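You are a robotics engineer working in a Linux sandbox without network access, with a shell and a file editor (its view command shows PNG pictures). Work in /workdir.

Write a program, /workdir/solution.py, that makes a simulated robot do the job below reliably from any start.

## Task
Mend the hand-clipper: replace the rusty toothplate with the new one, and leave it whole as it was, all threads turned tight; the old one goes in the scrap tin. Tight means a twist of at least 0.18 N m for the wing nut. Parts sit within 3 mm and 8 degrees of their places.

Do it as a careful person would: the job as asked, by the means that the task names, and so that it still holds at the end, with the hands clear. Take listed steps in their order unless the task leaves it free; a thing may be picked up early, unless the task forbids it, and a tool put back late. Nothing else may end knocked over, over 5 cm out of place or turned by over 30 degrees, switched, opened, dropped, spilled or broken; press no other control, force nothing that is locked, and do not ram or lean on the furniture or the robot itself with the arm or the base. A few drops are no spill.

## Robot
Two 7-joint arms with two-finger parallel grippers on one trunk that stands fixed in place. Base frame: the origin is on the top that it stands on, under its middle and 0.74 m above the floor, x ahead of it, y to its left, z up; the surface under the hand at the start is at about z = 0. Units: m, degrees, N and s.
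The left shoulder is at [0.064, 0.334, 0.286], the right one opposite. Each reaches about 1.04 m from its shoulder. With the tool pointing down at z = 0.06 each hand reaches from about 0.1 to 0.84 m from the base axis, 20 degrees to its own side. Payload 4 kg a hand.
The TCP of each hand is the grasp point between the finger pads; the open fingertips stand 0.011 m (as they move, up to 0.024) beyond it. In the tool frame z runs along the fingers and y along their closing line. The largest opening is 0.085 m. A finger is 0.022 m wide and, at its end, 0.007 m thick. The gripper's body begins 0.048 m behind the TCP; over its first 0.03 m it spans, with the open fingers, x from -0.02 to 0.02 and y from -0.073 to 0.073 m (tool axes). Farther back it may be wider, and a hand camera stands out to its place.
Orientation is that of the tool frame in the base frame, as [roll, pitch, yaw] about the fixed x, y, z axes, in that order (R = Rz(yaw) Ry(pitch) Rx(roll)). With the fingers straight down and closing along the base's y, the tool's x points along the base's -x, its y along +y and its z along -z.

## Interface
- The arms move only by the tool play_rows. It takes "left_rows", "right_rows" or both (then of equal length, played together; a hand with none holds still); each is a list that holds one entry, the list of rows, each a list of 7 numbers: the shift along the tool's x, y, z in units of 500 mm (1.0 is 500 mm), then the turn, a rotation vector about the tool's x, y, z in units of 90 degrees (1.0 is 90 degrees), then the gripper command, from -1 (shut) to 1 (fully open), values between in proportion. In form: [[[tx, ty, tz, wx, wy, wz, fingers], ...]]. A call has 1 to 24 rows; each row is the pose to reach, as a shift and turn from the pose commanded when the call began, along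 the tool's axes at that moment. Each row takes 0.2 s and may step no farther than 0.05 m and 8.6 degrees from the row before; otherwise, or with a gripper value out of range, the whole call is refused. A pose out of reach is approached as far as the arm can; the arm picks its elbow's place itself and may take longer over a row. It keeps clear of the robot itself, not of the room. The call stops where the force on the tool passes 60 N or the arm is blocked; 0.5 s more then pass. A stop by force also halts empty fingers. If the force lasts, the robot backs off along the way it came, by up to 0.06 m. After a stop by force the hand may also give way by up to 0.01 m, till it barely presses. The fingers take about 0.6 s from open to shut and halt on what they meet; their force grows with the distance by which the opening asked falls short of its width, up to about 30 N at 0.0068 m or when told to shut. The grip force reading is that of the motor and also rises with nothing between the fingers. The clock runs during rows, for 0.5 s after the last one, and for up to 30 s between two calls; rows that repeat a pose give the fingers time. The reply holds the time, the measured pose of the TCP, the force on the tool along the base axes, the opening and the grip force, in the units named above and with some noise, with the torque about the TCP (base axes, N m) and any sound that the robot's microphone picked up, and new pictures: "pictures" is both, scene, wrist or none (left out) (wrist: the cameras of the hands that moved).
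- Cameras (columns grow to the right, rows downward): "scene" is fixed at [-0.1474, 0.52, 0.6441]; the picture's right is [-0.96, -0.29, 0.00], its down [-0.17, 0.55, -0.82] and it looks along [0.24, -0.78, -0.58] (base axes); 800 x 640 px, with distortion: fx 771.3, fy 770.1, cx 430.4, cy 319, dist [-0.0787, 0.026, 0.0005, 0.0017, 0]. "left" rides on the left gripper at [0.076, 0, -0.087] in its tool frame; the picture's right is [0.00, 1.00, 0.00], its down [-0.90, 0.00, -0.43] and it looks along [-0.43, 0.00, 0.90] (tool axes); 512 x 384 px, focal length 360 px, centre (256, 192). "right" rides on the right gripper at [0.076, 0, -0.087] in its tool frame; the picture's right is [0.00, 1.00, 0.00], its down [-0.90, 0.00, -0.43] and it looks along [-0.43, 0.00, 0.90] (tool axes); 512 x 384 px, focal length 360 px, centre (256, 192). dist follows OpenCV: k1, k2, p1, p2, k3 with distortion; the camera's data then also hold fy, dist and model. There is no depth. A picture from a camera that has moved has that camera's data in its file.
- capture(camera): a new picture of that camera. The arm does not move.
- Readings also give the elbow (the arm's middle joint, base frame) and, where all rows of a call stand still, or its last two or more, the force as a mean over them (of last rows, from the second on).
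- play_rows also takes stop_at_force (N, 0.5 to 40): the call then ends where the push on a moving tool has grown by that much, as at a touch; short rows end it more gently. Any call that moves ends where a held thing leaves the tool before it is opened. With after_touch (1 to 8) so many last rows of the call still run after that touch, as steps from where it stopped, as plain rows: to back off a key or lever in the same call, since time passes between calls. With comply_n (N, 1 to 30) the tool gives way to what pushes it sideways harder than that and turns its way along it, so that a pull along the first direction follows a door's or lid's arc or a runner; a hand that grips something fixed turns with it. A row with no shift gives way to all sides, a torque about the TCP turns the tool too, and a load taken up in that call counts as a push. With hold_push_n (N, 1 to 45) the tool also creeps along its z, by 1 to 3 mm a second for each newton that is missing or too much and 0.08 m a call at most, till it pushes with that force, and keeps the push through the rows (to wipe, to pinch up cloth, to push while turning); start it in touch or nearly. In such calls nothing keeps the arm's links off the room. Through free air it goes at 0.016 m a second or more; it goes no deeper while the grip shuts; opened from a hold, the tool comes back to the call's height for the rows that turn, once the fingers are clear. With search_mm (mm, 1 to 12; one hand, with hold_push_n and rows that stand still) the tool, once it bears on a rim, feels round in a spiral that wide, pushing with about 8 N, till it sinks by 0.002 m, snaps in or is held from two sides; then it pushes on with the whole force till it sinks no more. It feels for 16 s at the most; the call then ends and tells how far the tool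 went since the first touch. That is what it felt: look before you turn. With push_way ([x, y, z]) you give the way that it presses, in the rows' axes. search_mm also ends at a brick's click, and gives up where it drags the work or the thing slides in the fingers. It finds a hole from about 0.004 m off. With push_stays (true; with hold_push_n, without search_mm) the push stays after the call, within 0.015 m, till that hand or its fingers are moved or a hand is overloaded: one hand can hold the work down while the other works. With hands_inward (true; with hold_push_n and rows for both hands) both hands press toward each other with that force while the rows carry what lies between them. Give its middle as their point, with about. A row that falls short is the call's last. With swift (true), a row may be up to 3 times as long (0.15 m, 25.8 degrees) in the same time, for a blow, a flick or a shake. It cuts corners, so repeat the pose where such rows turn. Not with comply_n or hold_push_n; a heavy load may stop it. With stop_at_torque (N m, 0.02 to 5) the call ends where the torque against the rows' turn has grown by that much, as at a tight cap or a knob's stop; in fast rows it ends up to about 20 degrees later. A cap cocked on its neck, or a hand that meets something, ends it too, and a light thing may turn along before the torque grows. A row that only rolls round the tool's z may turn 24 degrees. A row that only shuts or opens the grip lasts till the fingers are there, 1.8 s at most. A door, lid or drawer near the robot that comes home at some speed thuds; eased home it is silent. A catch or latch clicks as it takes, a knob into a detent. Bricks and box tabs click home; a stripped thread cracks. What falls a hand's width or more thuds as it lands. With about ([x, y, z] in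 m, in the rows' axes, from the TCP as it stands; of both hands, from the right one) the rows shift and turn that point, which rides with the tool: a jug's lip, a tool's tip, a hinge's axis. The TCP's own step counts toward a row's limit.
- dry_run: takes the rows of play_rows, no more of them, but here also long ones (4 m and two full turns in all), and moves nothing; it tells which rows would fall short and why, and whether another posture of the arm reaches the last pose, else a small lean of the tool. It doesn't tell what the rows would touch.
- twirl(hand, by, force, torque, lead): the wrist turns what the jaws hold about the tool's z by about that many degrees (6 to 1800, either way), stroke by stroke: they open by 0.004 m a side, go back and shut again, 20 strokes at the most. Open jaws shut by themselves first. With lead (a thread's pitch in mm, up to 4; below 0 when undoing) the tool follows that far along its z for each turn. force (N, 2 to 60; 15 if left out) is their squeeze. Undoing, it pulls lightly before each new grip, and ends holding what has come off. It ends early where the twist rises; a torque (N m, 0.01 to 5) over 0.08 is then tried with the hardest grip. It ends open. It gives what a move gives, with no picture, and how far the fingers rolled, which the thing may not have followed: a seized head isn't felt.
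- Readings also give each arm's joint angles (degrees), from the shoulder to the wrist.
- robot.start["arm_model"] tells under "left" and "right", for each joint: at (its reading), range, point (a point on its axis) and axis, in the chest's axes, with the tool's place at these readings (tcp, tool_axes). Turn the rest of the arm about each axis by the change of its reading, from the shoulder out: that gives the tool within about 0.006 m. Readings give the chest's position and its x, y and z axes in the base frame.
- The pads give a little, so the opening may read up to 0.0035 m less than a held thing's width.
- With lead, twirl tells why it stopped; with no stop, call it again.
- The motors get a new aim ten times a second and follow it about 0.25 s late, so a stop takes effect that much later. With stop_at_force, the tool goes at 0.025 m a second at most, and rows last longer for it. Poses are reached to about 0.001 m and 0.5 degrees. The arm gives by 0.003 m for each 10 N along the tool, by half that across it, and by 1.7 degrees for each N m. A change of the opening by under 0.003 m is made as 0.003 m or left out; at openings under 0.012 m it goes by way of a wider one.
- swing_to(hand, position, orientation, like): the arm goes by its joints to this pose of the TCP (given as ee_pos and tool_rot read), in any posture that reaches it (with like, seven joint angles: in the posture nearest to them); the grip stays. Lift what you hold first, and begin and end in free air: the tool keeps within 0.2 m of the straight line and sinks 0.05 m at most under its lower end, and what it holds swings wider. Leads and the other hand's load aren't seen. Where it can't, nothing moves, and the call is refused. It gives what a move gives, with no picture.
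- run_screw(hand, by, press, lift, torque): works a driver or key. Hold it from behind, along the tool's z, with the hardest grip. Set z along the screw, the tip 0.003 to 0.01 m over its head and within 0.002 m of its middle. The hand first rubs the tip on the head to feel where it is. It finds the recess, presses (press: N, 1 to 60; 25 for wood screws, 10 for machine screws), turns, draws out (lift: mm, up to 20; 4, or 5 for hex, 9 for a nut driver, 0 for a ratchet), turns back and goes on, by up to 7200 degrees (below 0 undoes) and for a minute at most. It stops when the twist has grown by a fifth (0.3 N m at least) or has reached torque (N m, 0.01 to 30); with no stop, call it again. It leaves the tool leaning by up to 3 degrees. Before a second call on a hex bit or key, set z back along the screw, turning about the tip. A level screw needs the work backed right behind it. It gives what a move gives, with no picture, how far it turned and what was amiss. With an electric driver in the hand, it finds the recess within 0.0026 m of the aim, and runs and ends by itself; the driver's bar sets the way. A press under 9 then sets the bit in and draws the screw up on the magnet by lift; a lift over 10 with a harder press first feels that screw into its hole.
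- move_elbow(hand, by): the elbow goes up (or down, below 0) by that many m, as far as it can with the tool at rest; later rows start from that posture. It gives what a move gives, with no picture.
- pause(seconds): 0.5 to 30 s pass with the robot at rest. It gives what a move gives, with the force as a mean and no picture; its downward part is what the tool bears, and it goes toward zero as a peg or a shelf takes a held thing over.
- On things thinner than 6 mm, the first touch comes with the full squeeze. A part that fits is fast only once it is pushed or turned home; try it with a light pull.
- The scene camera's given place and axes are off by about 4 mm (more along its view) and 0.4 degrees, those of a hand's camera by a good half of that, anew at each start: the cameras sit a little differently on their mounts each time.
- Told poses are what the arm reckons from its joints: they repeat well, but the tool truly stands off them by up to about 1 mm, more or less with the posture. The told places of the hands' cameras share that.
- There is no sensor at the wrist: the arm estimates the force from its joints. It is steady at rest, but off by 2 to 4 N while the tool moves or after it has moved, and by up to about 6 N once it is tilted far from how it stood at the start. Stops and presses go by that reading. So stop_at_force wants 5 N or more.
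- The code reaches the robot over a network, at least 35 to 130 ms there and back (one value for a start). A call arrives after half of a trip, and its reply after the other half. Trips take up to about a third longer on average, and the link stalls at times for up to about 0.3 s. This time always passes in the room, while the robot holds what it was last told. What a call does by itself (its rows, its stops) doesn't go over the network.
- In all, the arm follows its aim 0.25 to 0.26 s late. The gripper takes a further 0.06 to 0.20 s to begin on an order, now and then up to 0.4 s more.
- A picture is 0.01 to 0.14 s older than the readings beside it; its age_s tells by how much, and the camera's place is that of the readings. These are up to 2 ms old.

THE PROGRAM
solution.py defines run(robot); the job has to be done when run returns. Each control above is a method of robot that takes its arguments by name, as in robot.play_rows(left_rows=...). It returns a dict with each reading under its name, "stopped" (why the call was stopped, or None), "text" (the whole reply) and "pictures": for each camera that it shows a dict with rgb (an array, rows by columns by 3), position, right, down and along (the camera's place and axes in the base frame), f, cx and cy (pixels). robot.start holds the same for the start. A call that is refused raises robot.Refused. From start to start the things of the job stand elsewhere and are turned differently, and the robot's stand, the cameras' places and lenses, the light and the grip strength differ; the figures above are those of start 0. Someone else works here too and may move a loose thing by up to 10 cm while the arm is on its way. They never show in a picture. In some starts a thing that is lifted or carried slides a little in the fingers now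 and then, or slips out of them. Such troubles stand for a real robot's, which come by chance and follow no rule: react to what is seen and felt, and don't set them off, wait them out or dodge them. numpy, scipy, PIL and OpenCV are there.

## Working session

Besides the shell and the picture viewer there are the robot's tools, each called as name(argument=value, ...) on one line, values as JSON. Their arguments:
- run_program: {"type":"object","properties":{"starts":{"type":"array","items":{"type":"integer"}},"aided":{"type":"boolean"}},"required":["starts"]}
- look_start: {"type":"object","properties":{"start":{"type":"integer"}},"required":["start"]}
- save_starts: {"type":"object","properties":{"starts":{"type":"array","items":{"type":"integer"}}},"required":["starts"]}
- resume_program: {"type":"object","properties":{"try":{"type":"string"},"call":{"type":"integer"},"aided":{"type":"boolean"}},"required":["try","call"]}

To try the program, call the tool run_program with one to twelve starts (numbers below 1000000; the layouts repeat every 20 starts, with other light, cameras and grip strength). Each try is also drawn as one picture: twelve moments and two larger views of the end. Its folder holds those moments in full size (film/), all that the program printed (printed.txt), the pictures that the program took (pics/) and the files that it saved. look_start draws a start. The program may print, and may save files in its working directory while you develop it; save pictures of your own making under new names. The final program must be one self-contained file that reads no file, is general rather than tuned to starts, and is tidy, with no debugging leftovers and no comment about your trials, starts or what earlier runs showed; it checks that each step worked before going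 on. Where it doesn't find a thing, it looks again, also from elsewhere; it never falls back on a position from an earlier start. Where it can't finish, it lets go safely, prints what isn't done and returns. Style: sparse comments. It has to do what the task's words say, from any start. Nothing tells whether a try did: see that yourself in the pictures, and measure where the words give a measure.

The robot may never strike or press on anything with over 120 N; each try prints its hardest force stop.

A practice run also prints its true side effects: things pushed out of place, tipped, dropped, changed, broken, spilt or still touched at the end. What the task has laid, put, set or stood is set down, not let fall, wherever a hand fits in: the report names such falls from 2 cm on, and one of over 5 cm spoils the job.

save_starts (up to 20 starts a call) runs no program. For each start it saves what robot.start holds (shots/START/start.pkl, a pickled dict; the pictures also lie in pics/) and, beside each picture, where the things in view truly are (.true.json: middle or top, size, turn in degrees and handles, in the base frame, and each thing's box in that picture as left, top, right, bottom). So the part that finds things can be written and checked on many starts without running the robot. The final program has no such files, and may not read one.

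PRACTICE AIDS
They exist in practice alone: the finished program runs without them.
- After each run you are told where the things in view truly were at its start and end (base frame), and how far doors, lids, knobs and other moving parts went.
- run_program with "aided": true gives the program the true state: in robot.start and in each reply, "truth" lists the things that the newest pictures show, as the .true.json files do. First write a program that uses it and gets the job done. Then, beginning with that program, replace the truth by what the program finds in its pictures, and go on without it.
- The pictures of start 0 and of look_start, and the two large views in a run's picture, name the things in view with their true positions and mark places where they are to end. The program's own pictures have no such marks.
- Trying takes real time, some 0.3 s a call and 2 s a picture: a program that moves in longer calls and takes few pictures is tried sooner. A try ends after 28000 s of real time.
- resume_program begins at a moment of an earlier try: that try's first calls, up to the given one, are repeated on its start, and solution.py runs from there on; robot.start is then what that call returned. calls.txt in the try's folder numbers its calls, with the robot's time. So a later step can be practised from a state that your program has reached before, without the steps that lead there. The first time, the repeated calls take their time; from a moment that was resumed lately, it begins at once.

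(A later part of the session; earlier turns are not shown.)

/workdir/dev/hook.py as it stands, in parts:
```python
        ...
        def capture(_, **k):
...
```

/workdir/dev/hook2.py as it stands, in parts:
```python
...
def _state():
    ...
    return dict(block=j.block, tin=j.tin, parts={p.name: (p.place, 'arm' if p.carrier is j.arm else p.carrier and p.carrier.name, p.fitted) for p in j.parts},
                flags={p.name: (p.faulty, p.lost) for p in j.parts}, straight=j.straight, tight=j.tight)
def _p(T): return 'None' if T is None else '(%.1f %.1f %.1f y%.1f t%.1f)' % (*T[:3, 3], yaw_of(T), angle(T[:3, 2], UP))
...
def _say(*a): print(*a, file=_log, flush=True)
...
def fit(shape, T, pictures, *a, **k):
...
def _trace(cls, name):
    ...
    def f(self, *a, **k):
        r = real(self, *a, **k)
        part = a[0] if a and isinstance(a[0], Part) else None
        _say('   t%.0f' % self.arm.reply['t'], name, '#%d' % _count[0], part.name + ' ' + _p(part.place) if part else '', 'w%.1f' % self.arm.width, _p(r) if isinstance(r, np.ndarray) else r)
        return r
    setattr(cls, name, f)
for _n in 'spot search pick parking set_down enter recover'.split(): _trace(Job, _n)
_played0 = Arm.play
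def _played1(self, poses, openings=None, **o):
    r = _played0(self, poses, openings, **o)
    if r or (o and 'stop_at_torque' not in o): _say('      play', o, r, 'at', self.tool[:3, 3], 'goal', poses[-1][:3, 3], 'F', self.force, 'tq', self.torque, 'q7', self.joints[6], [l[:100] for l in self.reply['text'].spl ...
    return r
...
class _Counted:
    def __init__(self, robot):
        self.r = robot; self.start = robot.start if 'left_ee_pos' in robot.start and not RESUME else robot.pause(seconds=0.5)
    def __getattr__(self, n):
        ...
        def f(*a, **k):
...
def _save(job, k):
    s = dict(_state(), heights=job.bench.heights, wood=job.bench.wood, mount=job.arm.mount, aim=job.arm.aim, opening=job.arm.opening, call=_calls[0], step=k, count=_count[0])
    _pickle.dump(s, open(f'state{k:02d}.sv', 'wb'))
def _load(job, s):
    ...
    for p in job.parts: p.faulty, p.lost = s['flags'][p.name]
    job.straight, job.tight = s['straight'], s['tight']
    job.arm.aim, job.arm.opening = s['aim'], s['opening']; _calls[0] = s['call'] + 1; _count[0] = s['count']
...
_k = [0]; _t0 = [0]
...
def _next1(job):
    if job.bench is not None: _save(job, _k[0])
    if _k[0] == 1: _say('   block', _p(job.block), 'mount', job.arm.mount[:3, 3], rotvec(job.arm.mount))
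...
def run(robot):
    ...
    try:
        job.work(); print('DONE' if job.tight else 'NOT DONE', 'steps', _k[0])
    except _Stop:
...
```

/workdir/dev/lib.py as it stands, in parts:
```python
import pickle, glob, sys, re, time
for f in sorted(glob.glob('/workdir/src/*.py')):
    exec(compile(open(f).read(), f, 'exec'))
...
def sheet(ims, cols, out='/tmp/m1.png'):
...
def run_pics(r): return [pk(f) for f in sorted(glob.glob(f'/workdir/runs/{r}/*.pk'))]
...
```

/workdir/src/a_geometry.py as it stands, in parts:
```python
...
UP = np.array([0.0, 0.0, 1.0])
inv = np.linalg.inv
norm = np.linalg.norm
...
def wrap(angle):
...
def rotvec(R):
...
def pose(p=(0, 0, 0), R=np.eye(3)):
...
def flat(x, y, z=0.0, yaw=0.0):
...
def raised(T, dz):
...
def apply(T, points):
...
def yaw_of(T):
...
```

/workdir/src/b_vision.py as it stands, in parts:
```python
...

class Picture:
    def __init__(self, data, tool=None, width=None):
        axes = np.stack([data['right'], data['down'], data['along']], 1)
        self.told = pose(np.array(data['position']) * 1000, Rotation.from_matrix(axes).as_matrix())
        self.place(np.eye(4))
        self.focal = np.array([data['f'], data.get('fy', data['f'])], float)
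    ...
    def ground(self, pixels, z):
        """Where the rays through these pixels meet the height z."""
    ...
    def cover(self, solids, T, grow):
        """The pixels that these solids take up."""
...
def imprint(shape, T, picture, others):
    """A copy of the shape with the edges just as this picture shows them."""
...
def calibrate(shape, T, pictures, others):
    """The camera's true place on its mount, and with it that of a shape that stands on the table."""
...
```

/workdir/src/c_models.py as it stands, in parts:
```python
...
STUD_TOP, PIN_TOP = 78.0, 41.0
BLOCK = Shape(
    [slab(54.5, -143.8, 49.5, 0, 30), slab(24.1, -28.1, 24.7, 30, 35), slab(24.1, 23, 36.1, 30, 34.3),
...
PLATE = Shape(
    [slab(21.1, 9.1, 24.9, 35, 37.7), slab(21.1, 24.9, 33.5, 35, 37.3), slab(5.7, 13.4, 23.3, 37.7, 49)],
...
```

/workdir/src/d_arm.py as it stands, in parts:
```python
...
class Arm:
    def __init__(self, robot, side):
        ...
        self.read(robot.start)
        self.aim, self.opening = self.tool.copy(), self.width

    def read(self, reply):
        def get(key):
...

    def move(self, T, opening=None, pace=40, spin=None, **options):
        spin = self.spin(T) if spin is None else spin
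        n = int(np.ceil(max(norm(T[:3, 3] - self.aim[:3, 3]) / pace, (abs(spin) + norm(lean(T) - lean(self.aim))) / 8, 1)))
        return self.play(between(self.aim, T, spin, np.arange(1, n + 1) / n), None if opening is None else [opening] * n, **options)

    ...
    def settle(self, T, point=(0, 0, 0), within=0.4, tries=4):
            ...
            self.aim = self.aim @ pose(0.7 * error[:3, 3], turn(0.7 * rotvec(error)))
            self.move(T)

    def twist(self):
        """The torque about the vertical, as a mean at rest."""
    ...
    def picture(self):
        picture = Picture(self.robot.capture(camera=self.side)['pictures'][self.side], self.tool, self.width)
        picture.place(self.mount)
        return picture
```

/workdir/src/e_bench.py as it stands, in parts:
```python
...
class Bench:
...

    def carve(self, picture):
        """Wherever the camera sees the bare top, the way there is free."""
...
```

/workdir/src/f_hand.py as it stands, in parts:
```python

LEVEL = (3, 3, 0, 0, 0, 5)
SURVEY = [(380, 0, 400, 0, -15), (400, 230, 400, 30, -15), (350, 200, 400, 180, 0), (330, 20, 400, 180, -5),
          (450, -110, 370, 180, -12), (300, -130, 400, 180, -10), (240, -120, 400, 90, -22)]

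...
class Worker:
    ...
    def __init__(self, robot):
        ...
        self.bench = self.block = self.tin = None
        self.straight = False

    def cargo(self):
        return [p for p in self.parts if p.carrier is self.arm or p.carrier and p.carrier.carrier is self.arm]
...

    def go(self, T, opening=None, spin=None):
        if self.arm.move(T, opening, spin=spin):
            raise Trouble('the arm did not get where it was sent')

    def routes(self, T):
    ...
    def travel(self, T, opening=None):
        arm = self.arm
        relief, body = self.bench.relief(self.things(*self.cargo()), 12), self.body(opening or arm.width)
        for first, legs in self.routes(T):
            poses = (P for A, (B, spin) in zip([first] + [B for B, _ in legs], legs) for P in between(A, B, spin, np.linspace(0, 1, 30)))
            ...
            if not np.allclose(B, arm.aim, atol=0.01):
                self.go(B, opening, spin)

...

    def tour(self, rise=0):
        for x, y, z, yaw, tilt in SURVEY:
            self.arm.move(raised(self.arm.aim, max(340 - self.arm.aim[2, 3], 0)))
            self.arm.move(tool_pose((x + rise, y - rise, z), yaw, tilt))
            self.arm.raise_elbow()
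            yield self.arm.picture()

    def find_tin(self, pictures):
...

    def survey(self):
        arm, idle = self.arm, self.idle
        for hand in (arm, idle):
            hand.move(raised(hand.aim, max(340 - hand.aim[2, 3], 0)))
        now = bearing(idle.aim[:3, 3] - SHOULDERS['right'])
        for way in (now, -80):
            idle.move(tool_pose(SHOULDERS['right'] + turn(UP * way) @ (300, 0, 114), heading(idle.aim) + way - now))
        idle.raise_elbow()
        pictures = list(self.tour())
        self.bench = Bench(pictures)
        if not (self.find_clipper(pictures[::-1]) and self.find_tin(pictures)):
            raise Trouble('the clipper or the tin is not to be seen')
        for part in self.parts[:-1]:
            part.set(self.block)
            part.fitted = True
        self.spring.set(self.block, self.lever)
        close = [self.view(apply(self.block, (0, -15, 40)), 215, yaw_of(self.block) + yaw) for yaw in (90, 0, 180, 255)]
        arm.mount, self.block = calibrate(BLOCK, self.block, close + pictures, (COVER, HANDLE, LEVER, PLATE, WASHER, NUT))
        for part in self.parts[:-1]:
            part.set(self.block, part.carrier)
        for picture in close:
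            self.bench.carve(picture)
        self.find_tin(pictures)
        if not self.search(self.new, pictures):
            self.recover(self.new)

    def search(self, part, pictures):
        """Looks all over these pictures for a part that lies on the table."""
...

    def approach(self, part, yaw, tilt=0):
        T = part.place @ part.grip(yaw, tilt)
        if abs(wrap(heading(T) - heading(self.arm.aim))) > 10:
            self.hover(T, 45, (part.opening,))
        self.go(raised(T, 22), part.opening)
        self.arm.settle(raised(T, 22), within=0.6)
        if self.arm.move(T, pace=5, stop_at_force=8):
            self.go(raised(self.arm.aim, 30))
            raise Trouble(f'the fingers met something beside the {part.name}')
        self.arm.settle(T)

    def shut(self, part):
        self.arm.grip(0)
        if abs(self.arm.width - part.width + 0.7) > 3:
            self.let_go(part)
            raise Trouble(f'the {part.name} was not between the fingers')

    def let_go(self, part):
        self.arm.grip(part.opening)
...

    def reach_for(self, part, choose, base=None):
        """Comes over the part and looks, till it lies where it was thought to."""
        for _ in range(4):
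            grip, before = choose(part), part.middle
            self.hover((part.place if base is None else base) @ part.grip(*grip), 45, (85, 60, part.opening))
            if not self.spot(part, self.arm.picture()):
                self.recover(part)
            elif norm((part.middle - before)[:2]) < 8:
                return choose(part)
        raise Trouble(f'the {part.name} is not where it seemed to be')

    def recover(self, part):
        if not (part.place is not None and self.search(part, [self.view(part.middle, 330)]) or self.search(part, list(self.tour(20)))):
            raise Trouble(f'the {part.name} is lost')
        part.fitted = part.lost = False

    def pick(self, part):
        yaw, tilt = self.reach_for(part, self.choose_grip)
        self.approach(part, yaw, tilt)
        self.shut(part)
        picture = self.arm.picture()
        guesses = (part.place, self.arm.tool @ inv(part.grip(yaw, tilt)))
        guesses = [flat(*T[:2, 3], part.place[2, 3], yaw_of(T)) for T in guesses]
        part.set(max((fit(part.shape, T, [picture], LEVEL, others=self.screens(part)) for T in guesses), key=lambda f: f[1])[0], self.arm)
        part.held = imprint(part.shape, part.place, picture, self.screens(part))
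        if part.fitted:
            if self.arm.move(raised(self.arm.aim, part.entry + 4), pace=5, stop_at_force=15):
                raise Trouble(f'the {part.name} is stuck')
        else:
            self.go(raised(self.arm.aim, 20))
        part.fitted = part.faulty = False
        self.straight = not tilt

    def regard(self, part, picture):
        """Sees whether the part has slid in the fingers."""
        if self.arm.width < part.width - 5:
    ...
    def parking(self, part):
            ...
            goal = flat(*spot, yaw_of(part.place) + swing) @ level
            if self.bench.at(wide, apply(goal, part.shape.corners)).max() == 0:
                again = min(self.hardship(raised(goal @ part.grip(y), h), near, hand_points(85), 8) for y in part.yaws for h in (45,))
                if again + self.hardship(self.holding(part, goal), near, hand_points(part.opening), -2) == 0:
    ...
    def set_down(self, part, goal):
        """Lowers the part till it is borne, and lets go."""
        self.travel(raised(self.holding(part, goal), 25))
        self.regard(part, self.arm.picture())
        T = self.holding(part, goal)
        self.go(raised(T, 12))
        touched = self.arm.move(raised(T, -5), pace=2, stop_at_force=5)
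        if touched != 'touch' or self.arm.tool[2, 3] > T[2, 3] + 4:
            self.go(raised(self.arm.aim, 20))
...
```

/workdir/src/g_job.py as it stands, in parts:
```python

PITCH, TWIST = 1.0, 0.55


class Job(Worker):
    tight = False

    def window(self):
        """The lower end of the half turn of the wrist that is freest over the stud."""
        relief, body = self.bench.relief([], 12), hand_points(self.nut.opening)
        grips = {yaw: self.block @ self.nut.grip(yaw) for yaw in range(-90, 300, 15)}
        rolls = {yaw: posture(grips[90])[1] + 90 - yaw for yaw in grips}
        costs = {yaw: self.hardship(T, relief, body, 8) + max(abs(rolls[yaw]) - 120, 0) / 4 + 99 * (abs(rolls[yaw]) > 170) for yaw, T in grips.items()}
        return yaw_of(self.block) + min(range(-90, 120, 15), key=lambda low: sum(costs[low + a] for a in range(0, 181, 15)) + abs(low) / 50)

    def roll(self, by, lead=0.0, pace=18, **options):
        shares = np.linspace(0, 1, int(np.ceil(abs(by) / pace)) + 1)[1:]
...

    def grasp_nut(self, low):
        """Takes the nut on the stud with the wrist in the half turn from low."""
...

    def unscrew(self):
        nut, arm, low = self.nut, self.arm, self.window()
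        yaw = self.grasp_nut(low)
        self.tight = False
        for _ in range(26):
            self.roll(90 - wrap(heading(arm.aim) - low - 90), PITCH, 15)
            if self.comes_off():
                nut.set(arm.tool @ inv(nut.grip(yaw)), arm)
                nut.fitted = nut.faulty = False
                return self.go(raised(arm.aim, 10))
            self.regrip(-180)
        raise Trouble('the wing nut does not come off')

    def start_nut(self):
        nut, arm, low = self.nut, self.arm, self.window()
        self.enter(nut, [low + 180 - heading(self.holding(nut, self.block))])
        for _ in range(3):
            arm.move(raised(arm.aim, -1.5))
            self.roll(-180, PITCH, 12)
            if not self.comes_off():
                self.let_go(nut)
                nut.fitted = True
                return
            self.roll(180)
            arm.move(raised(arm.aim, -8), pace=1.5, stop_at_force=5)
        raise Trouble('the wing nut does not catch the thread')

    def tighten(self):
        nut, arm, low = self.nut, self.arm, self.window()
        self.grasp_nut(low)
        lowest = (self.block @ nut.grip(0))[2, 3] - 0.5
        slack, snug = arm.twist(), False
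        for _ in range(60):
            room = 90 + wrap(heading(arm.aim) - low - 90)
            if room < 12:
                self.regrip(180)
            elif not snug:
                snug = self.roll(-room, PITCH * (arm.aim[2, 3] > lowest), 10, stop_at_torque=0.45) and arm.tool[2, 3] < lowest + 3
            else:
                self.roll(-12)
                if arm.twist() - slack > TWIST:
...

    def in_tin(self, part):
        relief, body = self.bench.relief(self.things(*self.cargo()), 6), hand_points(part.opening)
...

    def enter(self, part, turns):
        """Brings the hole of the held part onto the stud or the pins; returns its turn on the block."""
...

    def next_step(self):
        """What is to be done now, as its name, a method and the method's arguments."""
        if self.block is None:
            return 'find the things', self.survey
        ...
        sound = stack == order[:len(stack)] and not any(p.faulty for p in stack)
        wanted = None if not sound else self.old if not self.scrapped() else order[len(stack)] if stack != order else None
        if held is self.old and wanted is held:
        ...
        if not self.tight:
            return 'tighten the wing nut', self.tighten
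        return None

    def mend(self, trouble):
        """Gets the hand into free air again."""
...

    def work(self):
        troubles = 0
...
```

View /tmp/m1.png

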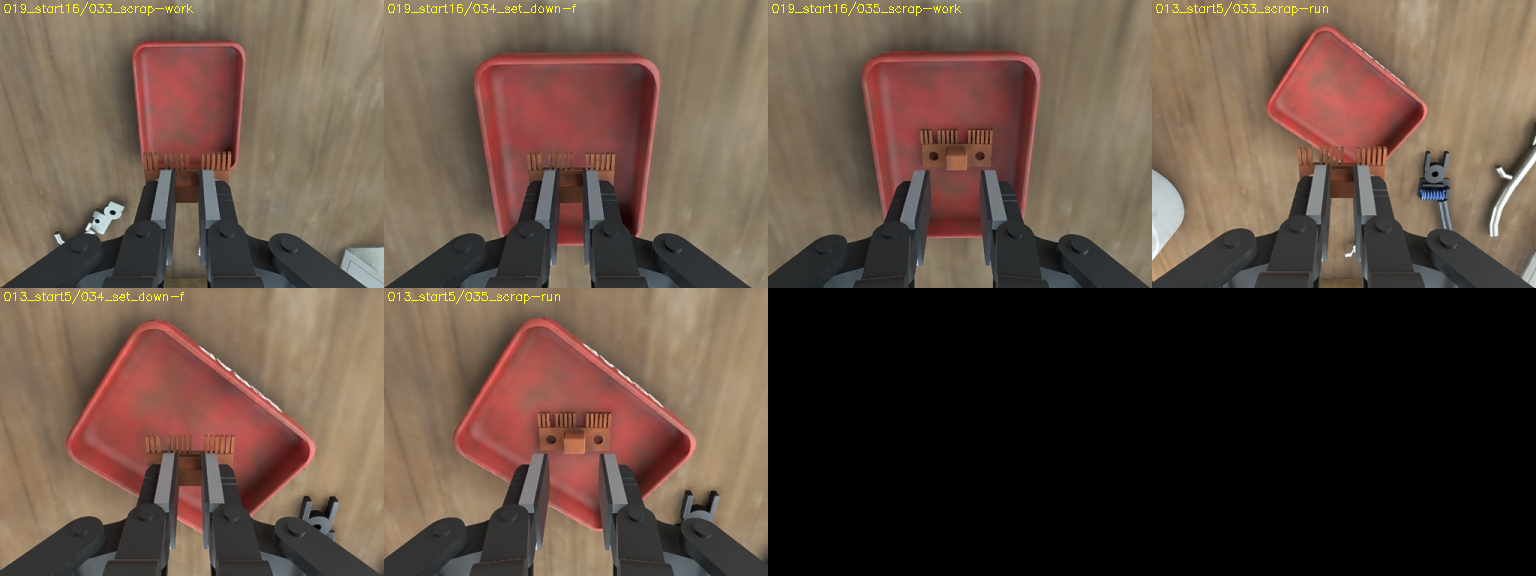

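```bash
cd /workdir; cp -r src /tmp/src_v1; python - <<'E'
import re
def sub(f, a, b, n=1):
    s = open(f).read(); assert s.count(a) >= 1, (f, a[:60]); assert n != 1 or s.count(a) == 1, (f, a[:60], s.count(a))
    open(f, 'w').write(s.replace(a, b))
B, D, E_, F, G = ['src/' + x for x in ('b_vision.py', 'd_arm.py', 'e_bench.py', 'f_hand.py', 'g_job.py')]
sub(B, '''class Picture:
    def __init__(self, data, tool=None, width=None):
        axes = np.stack([data['right'], data['down'], data['along']], 1)
        self.told = pose(np.array(data['position']) * 1000, Rotation.from_matrix(axes).as_matrix())
''', '''def camera_pose(data):
    axes = np.stack([data['right'], data['down'], data['along']], 1)
    return pose(np.array(data['position']) * 1000, Rotation.from_matrix(axes).as_matrix())


class Picture:
    def __init__(self, data, tool, width):
        self.told = camera_pose(data)
''')
sub(D, '''        self.aim, self.opening = self.tool.copy(), self.width
''', '''        self.aim, self.opening = self.tool.copy(), self.width
        self.lens = inv(self.tool) @ camera_pose(robot.start['pictures'][side])
''')
sub(D, '''    def move(self, T, opening=None, pace=40, spin=None, **options):''', '''    def move(self, T, opening=None, pace=40, spin=None, hold=0, **options):''')
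sub(D, '''        return self.play(between(self.aim, T, spin, np.arange(1, n + 1) / n), None if opening is None else [opening] * n, **options)''',
'''        poses = between(self.aim, T, spin, np.minimum(np.arange(1, n + hold + 1) / n, 1))
        return self.play(poses, None if opening is None else [opening] * len(poses), **options)''')
sub(D, '''            self.move(T)

    def twist''', '''            self.move(T, hold=1)

    def twist''')
sub(D, '''        picture = Picture(self.robot.capture(camera=self.side)['pictures'][self.side], self.tool, self.width)
''', '''        data = self.robot.capture(camera=self.side)['pictures'][self.side]
        self.tool = camera_pose(data) @ inv(self.lens)
        picture = Picture(data, self.tool, self.width)
''')
sub(E_, '''    def carve(self, picture):''', '''    def rusty(self, picture):
        warm, purple, _ = np.moveaxis(picture.tint - self.wood, 2, 0)
        return (warm > 0.2) & (purple > 0.08) & (warm - purple > -0.05)

    def blue(self, picture):
        return picture.tint[..., 0] - self.wood[0] < -0.8

    def carve(self, picture):''')
E
python - <<'E'
exec(open('/workdir/dev/lib.py').read())
ims=[]
for run in ('019_start16','013_start5'):
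    P=run_pics(run); b=Bench(P[:7]); print(b.wood)
    for i in (23,24,32,34):
        p=P[i]; im=p.rgb[...,::-1].copy(); im[b.rusty(p)]=(0,255,0); im[b.blue(p)]=(0,255,255); ims.append(cv2.resize(im,None,fx=.75,fy=.75))
    print([ (inv(p.tool)@p.told)[:3,3].round(2) for p in P[:12]], rotvec(inv(P[0].tool)@P[0].told))
sheet(ims,4)
E
```

```text
[ 0.27 -0.08  4.82]
[array([ 75.28,  -0.36, -86.44]), array([ 75.55,   0.02, -86.3 ]), array([ 75.6 ,   0.37, -86.1 ]), array([ 75.74,   0.33, -86.25]), array([ 75.23,   0.1 , -86.25]), array([ 75.61,   0.15, -86.59]), array([ 75.59,   0.22, -86.37]), array([ 75.85,   0.13, -85.63]), array([ 75.7,  -0.5, -86.1]), array([ 75.85,   0.52, -86.33]), array([ 75.46,   0.4 , -86.23]), array([ 76.  ,   0.04, -86.14])] [-20.03 -20.1   88.33]
[ 0.36 -0.06  4.92]
[array([ 75.23,   0.24, -86.36]), array([ 75.33,   0.24, -86.25]), array([ 75.95,  -0.31, -86.17]), array([ 75.75,  -0.06, -86.35]), array([ 75.69,  -0.25, -86.14]), array([ 75.96,   0.  , -86.01]), array([ 75.3 ,  -0.15, -86.27]), array([ 75.35,  -0.13, -86.17]), array([ 75.55,   0.25, -86.03]), array([ 76.1,  -0.4, -86.1]), array([ 75.67,   0.2 , -86.36]), array([ 75.45,   0.24, -86.27])] [-20.05 -19.94  88.42]
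```

View /tmp/m1.png

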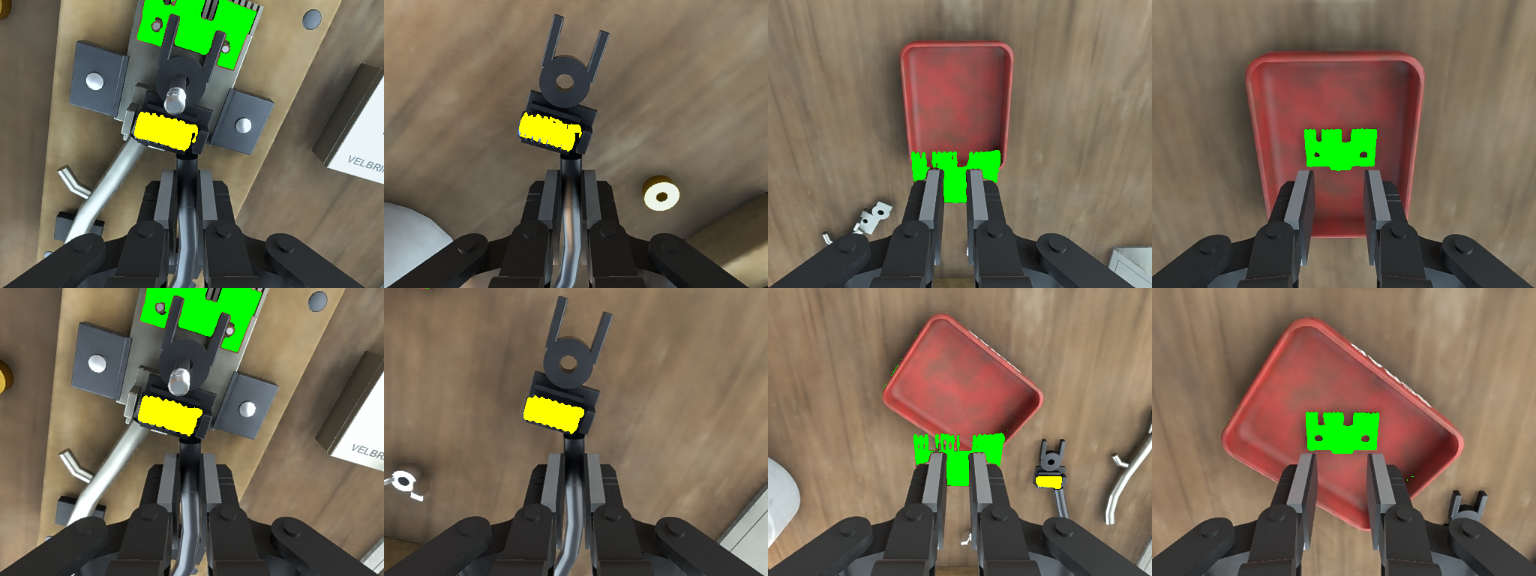

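```bash
cd /workdir; cat > /tmp/ed.py <<'E'
def sub(f, a, b, n=1):
    s = open(f).read(); assert s.count(a) >= 1, (f, a[:60]); assert n != 1 or s.count(a) == 1, (f, a[:60], s.count(a))
    open(f, 'w').write(s.replace(a, b))
def cut(f, a, b, new):
    s = open(f).read(); assert s.count(a) == 1, (f, a, s.count(a)); i = s.index(a); j = s.index(b, i + 1) if b else len(s)
    open(f, 'w').write(s[:i] + new + s[j:])
A, B, C, D, E_, F, G = ['/workdir/src/' + x for x in ('a_geometry.py', 'b_vision.py', 'c_models.py', 'd_arm.py', 'e_bench.py', 'f_hand.py', 'g_job.py')]
E
python - <<'E'
exec(open('/tmp/ed.py').read())
sub(F, '''        self.straight = False

    def cargo''', '''        self.straight, self.tours = False, 0

    def cargo''')
sub(F, '''    def go(self, T, opening=None, spin=None):
        if self.arm.move(T, opening, spin=spin):
            raise Trouble('the arm did not get where it was sent')
''', '''    def go(self, T, opening=None, **options):
        if self.arm.move(T, opening, **options):
            raise Trouble('the arm did not get where it was sent')

    def miss(self, part, why):
        for lost in [part] + [p for p in self.parts if p.carrier is part]:
            lost.lost = True
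        raise Trouble(f'the {part.name} {why}')
''')
sub(F, '''        relief, body = self.bench.relief(self.things(*self.cargo()), 12), self.body(opening or arm.width)
        for first''', '''        relief, body = np.maximum(self.bench.relief(self.things(*self.cargo()), 12), LOOSE), self.body(opening or arm.width)
        for first''')
sub(F, "self.go(B, opening, spin)", "self.go(B, opening, spin=spin)")
sub(F, '''LEVEL = (3, 3, 0, 0, 0, 5)
''', '''LEVEL = (3, 3, 0, 0, 0, 5)
LOOSE = 19  # a loose thing may have been moved anywhere
''')
sub(F, '''    def tour(self, rise=0):
        for x, y, z, yaw, tilt in SURVEY:
            self.arm.move(raised(self.arm.aim, max(340 - self.arm.aim[2, 3], 0)))
            self.arm.move(tool_pose((x + rise, y - rise, z), yaw, tilt))
            self.arm.raise_elbow()
            yield self.arm.picture()
''', '''    def tour(self):
        arm, pictures, shift = self.arm, [], (0, 30, -30)[self.tours % 3]
        self.tours += 1
        if arm.aim[2, 3] < 339:
            arm.move(raised(arm.aim, 340 - arm.aim[2, 3]))
        for x, y, z, yaw, tilt in SURVEY:
            arm.move(tool_pose((x + shift, y - shift, z), yaw, tilt), None if self.cargo() else 85)
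            arm.raise_elbow()
            pictures.append(arm.picture())
        return pictures
''')
cut(F, '    def survey(self):', '    def search(', '''    def survey(self):
        arm, idle = self.arm, self.idle
        idle.move(raised(idle.aim, max(340 - idle.aim[2, 3], 0)))
        now = bearing(idle.aim[:3, 3] - SHOULDERS['right'])
        for way in (now, -80):
            idle.move(tool_pose(SHOULDERS['right'] + turn(UP * way) @ (300, 0, 114), heading(idle.aim) + way - now))
        idle.raise_elbow()
        pictures = self.tour()
        self.bench = Bench(pictures)
        if not (self.find_clipper(pictures[::-1]) and self.find_tin(pictures)):
            raise Trouble('the clipper or the tin is not to be seen')
        for part in self.parts[:-1]:
            part.set(self.block)
        close = [self.view(apply(self.block, (0, -15, 40)), 215, yaw_of(self.block) + yaw) for yaw in (90, 0, 180, 255)]
        arm.mount, self.block = calibrate(BLOCK, self.block, close + pictures, (COVER, HANDLE, LEVER, PLATE, WASHER, NUT))
        for part in self.parts[:-1]:
            part.set(self.block)
            part.fitted = True
        self.spring.set(self.block, self.lever)
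        for picture in close:
            self.bench.carve(picture)
        self.find_tin(pictures)
        self.new.lost = not self.search(self.new, pictures)
        self.surveyed = True

''')
sub(F, "self.straight, self.tours = False, 0", "self.surveyed, self.straight, self.tours = False, False, 0")
cut(F, '    def approach(self', '    def let_go(', '''    def approach(self, part, yaw, tilt=0):
        T = part.place @ part.grip(yaw, tilt)
        if abs(wrap(heading(T) - heading(self.arm.aim))) > 10:
            self.hover(T, 45, (part.opening,))
        for height, within in ((22, 0.6), (0, 0.4)):
            if self.arm.move(raised(T, height), part.opening, pace=5, stop_at_force=8):
                self.go(raised(self.arm.aim, 30))
                raise Trouble(f'the fingers met something beside the {part.name}')
            self.arm.settle(raised(T, height), within=within)

    def shut(self, part):
        if self.arm.opening:
            self.arm.grip(0)
        if abs(self.arm.width - part.width + 0.7) > 3:
            self.let_go(part)
            raise Trouble(f'the {part.name} was not between the fingers')

''')
cut(F, '    def reach_for(', '    def regard(', '''    def reach_for(self, part, choose, base=None):
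        """Comes over the part and looks, till it lies where it was thought to."""
        for _ in range(3):
            grip, before = choose(part), part.middle
            self.hover((part.place if base is None else base) @ part.grip(*grip), 45, (85, 60, part.opening))
            if not self.spot(part, self.arm.picture()):
                break
            if norm((part.middle - before)[:2]) < 8:
                return choose(part)
        self.miss(part, 'is not where it was')

    def recover(self, part):
        if not (part.place is not None and self.search(part, [self.view(part.middle, 330)]) or self.search(part, self.tour())):
            raise Trouble(f'the {part.name} is not to be seen')
        part.fitted = part.lost = False
        for other in self.parts:
            other.lost &= other.carrier is not part

    def pick(self, part):
        arm = self.arm
        yaw, tilt = self.reach_for(part, self.choose_grip)
        self.approach(part, yaw, tilt)
        self.shut(part)
        picture = arm.picture()
        tip, across = apply(part.place, part.tip), arm.tool[:3, 1]
        frame = flat(*(tip - across * ((tip - arm.tool[:3, 3]) @ across)), heading(arm.tool))
        centred = frame @ flat(0, 0, 0, -yaw) @ pose(-part.tip)
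        part.set(max((fit(part.shape, T, [picture], (0, 2, 0, 0, 0, 4), frame, self.screens(part)) for T in (centred, part.place)), key=lambda f: f[1])[0], arm)
        part.held = imprint(part.shape, part.place, picture, self.screens(part))
        lift, part.fitted, part.faulty = part.entry + 4 if part.fitted else 12, False, False
        if arm.move(raised(arm.aim, lift), pace=5, stop_at_force=15):
            raise Trouble(f'the {part.name} is stuck')
        self.straight = not tilt

''')
sub(F, '''            if self.bench.at(wide, apply(goal, part.shape.corners)).max() == 0:
                again = min(self.hardship(raised(goal @ part.grip(y), h), near, hand_points(85), 8) for y in part.yaws for h in (45,))''',
'''            corners = apply(goal, part.shape.corners)
            if self.bench.at(wide, corners).max() == 0 and corners[:, 0].min() > 90:
                again = min(self.hardship(raised(goal @ part.grip(y), 45), near, hand_points(85), 8) for y in part.yaws)''')
sub(F, "self.travel(raised(self.holding(part, goal), 25))", "self.travel(raised(self.holding(part, goal), 30))")
sub(F, '''        self.go(raised(T, 12))
        touched = self.arm.move(raised(T, -5), pace=2, stop_at_force=5)
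''', '''        touched = self.arm.move(raised(T, 8), pace=5, stop_at_force=7) or self.arm.move(raised(T, -5), pace=2, stop_at_force=5)
''')
sub(F, '''        if not self.spot(part, self.arm.picture()):
            self.recover(part)
''', '''        if not self.spot(part, self.arm.picture()):
            self.miss(part, 'is not where it was laid')
''')

cut(G, 'PITCH, TWIST', '    def window', '''PITCH, TWIST = 1.0, 0.55
SHIFTS = ((0, 0), (0, 0), (0, 1.2), (0, -1.2), (1.2, 0), (-1.2, 0))


def rolled(T, by, lead, pace):
    shares = np.linspace(0, 1, int(np.ceil(abs(by) / pace)) + 1)[1:]
    return between(T, raised(T, lead * by / 360), by, shares)


class Job(Worker):
    tight = scrapped = inspected = False

''')
cut(G, '    def roll(', '    def grasp_nut', '''    def roll(self, by, lead=0.0, pace=15, **options):
        return self.arm.play(rolled(self.arm.aim, by, lead, pace), **options)

    def comes_off(self):
        """A light pull on the nut."""
        arm = self.arm
        T = raised(arm.aim, max(arm.tool[2, 3] - arm.aim[2, 3], 0))
        arm.move(raised(T, 4), hold=1)
        free = arm.tool[2, 3] > T[2, 3] + 2.3
        if not free:
            arm.move(T)
        return free

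    def regrip(self, by):
        back = [self.arm.aim] + rolled(self.arm.aim, by, 0, 22.5)
        if self.arm.play(back + back[-1:] * 2, [self.nut.opening] * (len(back) + 1) + [0]):
            raise Trouble('the fingers do not get round the wing nut')
        self.shut(self.nut)

''')
cut(G, '    def unscrew(', '    def in_tin(', '''    def unscrew(self):
        nut, arm, low = self.nut, self.arm, self.window()
        yaw = self.grasp_nut(low)
        self.tight = False
        for _ in range(26):
            self.roll(90 - wrap(heading(arm.aim) - low - 90), PITCH)
            if arm.aim[2, 3] > nut.grip(0)[2, 3] + 3 and self.comes_off():
                nut.set(arm.tool @ inv(nut.grip(yaw)), arm)
                nut.held, nut.fitted, nut.faulty = imprint(NUT, nut.place, arm.picture(), ()), False, False
                return self.go(raised(arm.aim, 10))
            self.regrip(-180)
        raise Trouble('the wing nut does not come off')

    def start_nut(self):
        nut, arm, low = self.nut, self.arm, self.window()
        for _ in self.entries(nut, [low + 180 - heading(self.holding(nut, self.block))]):
            arm.move(raised(arm.aim, -1.5))
            self.roll(-180, PITCH, 12)
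            if not self.comes_off():
                self.let_go(nut)
                nut.fitted = True
                return
            self.go(raised(arm.aim, 3))
            self.roll(180)
        raise Trouble('the wing nut does not catch the thread')

    def tighten(self):
        """Half turns till the wrist feels the twist rise, then small steps, with the twist measured at rest."""
        nut, arm, low = self.nut, self.arm, self.window()
        self.grasp_nut(low)
        lowest, slack, steps = nut.grip(0)[2, 3] - 0.5, arm.twist(), 0
        for _ in range(70):
            room = 90 + wrap(heading(arm.aim) - low - 90)
            if room < 12:
                self.regrip(180)
            elif not steps:
                steps = 12 * bool(self.roll(-room, PITCH * (arm.aim[2, 3] > lowest), stop_at_torque=0.45))
            else:
                self.roll(-12)
                steps -= 1
                if arm.twist() - slack > TWIST:
                    self.tight = True
                    self.roll(1.5)
                    return self.let_go(nut)
        raise Trouble('the wing nut does not get tight')

    def look_at_tin(self):
        for distance in (260, 420):
            picture = self.view(self.tin[:3, 3], distance)
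            if self.find_tin([picture]):
                return picture
        self.find_tin(self.tour())
        raise Trouble('the tin is not where it was')

    def scrap(self):
        part = self.old
        for _ in range(3):
            before = self.tin
            self.hover(self.holding(part, self.in_tin(part)), 90)
            if not self.find_tin([self.arm.picture()]):
                self.look_at_tin()
            if norm(self.tin[:3, 3] - before[:3, 3]) < 10:
                break
        self.set_down(part, self.in_tin(part))
        self.check_tin()

    def check_tin(self):
        picture = self.look_at_tin()
        rust = self.bench.rusty(picture) & picture.cover(TIN.solids[:1], raised(self.tin, 4), 0)
        self.scrapped = rust.sum() * (norm(picture.eye - self.tin[:3, 3]) / picture.focal[0]) ** 2 > 220
        if not self.scrapped:
            self.miss(self.old, 'is not in the tin')
        self.old.set(flat(*(picture.ground(np.median(np.argwhere(rust), 0)[::-1], 8) - self.old.middle)[:2]) @ self.old.place)

''')
cut(G, '    def enter(', '    def next_step', '''    def entries(self, part, turns):
        """Lowers the hole of the held part onto the stud or the pins, each time a little elsewhere; gives its turn on the block."""
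        arm = self.arm
        relief, body = self.bench.relief([], 12), hand_points(part.width)

        def tool(dz, turn, shift=(0, 0)):
            return self.holding(part, self.block @ flat(*shift, part.entry + dz, turn))
        turn = min(turns, key=lambda t: self.hardship(tool(-part.entry, t), relief, body, 8) + abs(wrap(heading(tool(0, t)) - heading(arm.aim))) / 40)
        self.travel(tool(14, turn))
        for shift in SHIFTS:
            self.sight(part)
            hole = apply(part.offset, (0, 0, STUD_TOP - part.entry))
            self.go(tool(3, turn), hold=1)
            arm.settle(tool(3, turn), hole)
            self.sight(part)
            self.go(tool(3, turn, shift))
            arm.settle(tool(3, turn, shift), hole, 0.25)
            arm.move(tool(-min(part.entry, 7), turn, shift), pace=1.5, stop_at_force=5)
            if part is self.nut or arm.tool[2, 3] < tool(-3.5, turn)[2, 3]:
                yield turn
            self.go(raised(arm.aim, 5))

    def put_on(self, part):
        arm = self.arm
        turn = next(self.entries(part, part.turns), None)
        if turn is None:
            raise Trouble(f'the {part.name} does not go on')
        seat = self.block @ flat(0, 0, 0, turn)
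        T = self.holding(part, seat)
        if arm.aim[2, 3] < T[2, 3] + 4 or not arm.move(raised(T, 3), pace=4, stop_at_force=7):
            arm.move(raised(T, -2), pace=1.5, stop_at_force=5)
        if arm.tool[2, 3] > T[2, 3] + 2:
            raise Trouble(f'the {part.name} does not go home')
        self.let_go(part)
        part.set(seat)
        part.fitted = True
        arm.move(raised(arm.aim, 20), 85)
        if not self.spot(part, arm.picture()):
            self.miss(part, 'is not seen in its place')
        off = inv(seat) @ part.place
        part.faulty = norm(off[:3, 3]) > 2.5 or part is not self.washer and abs(yaw_of(off)) > 6

    def inspect(self):
        self.check_tin()
        if not any(self.spot(self.nut, self.view(self.nut.middle, 215, yaw_of(self.block) + yaw)) for yaw in (90, 270)):
            self.miss(self.nut, 'is not seen in its place')
        self.nut.faulty = self.nut.place[2, 3] > 3
        self.inspected = not self.nut.faulty

''')
sub(G, "if self.block is None:", "if not self.surveyed:")
sub(G, "not self.scrapped()", "not self.scrapped")
sub(G, '''            return 'tighten the wing nut', self.tighten
''', '''            return 'tighten the wing nut', self.tighten
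        if not self.inspected:
            return 'look the work over', self.inspect
''')
cut(G, '    def work(', None, '''    def attempt(self, name, step, *arguments):
        try:
            self.arm.raise_elbow()
            step(*arguments)
            return True
        except (Trouble, self.arm.robot.Refused) as trouble:
            print(f'{name}: {trouble}')
            self.mend(trouble)
            return False

    def work(self):
        troubles = 0
        while (step := self.next_step()) and troubles < 25:
            troubles += not self.attempt(*step)
        for part in self.parts:
            if part.carrier is self.arm and not self.attempt(f'lay the {part.name} aside', self.park, part):
                self.arm.move(raised(self.arm.aim, -200), pace=4, stop_at_force=6)
                self.arm.grip(part.opening)
        self.arm.move(raised(self.arm.aim, max(200 - self.arm.aim[2, 3], 0)))
        print(f'Not done: {step[0]}, and what follows it.' if step else 'The clipper is mended.')


def run(robot):
    Job(robot).work()
''')
H = '/workdir/dev/hook2.py'
sub(H, "straight=j.straight, tight=j.tight)", "straight=j.straight, tight=j.tight, scrapped=j.scrapped)")
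sub(H, "set_down enter recover'", "set_down recover comes_off check_tin find_tin'")
sub(H, "mount=job.arm.mount, aim", "mount=job.arm.mount, lens=job.arm.lens, aim")
sub(H, "job.straight, job.tight = s['straight'], s['tight']", "job.straight, job.tight, job.scrapped, job.surveyed, job.arm.lens = s['straight'], s['tight'], s['scrapped'], True, s['lens']")
sub(H, "else robot.pause(seconds=0.5)", "else dict(robot.pause(seconds=0.5), pictures={s: dict(position=[0, 0, 0], right=[1, 0, 0], down=[0, 1, 0], along=[0, 0, 1]) for s in ('left', 'right')})")
sub(H, "if job.bench is not None: _save", "if job.surveyed: _save")
sub(H, "_p(r) if isinstance(r, np.ndarray) else r)", "_p(r) if isinstance(r, np.ndarray) else r, 'dz %.2f' % (self.arm.tool[2, 3] - self.arm.aim[2, 3]) if name == 'comes_off' else '', 'score %.2f' % max(f[1] for f in _fits) if name in ('spot', 'pick') and _fits else '')")
sub(H, "        r = real(self, *a, **k)\n", "        del _fits[:]; r = real(self, *a, **k)\n")
sub(H, "    if r or (o and 'stop_at_torque' not in o):", "    if _sys._getframe(2).f_code.co_name == 'comes_off': _say('      pull z %.1f goal %.1f' % (self.tool[2, 3], poses[-1][2, 3]), self.force)\n    if r or (o and 'stop_at_torque' not in o):")
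sub(H, "print('DONE' if job.tight else 'NOT DONE', 'steps', _k[0])", "print('steps', _k[0])")
E
dev/build.sh; grep -n "def mend" -A14 src/g_job.py
```

```text
218:    def mend(self, trouble):
219-        """Gets the hand into free air again."""
220-        self.straight = False
221-        if isinstance(trouble, Slipped):
222-            for part in self.cargo()[::-1]:
223-                part.set(part.place)
224-                part.lost, part.fitted = True, False
225-        if not self.cargo():
226-            self.arm.grip(max(self.arm.opening, min(self.arm.width + 12, 85)))
227-        self.arm.move(raised(self.arm.aim, np.clip(135 - self.arm.aim[2, 3], 0, 60)), pace=5, stop_at_force=20)
228-
229-    def attempt(self, name, step, *arguments):
230-        try:
231-            self.arm.raise_elbow()
232-            step(*arguments)
```

run_program(starts=[20], aided=true)

```text
start 20: the program ran to its end; ended at 874 s after 628 calls; force stops 0; side effects: none; picture: runs/020_start20/film.png
truly, at the start (base frame, m): new toothplate middle [0.013, -0.177, 0.007], turned 26.0 degrees; thumb handle middle [0.172, -0.229, 0.044], turned 0.0 degrees; finger lever middle [0.203, -0.224, 0.047], turned 0.0 degrees; head cover middle [0.19, -0.166, 0.051], turned 0.0 degrees; brass washer middle [0.19, -0.165, 0.066], turned 0.0 degrees; wing nut middle [0.19, -0.165, 0.079], turned 0.0 degrees; rusty toothplate middle [0.19, -0.143, 0.042], turned 0.0 degrees; scrap tin top [0.165, 0.03, 0.004], turned 38.0 degrees; clipper leaflet middle [0.452, -0.205, 0.133], turned -101.0 degrees
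truly, at the end (base frame, m): thumb handle middle [0.173, -0.23, 0.044], turned 1.0 degrees; finger lever middle [0.203, -0.224, 0.047], turned -1.0 degrees; head cover middle [0.189, -0.166, 0.051], turned -1.0 degrees; brass washer middle [0.191, -0.165, 0.065], turned -10.0 degrees; wing nut middle [0.19, -0.165, 0.079], turned 37.0 degrees; rusty toothplate middle [0.165, 0.029, 0.011], turned -40.0 degrees; scrap tin top [0.165, 0.03, 0.004], turned 38.0 degrees; clipper leaflet middle [0.452, -0.205, 0.133], turned -101.0 degrees; scrap tin middle [0.165, 0.03, 0.012], turned 38.0 degrees; brass thumb nut middle [0.01, -0.465, 0.007], turned -89.0 degrees
put the rusty toothplate in the tin: the tin is not where it was
put the rusty toothplate in the tin: the tin is not where it was
The clipper is mended.
steps 32
```

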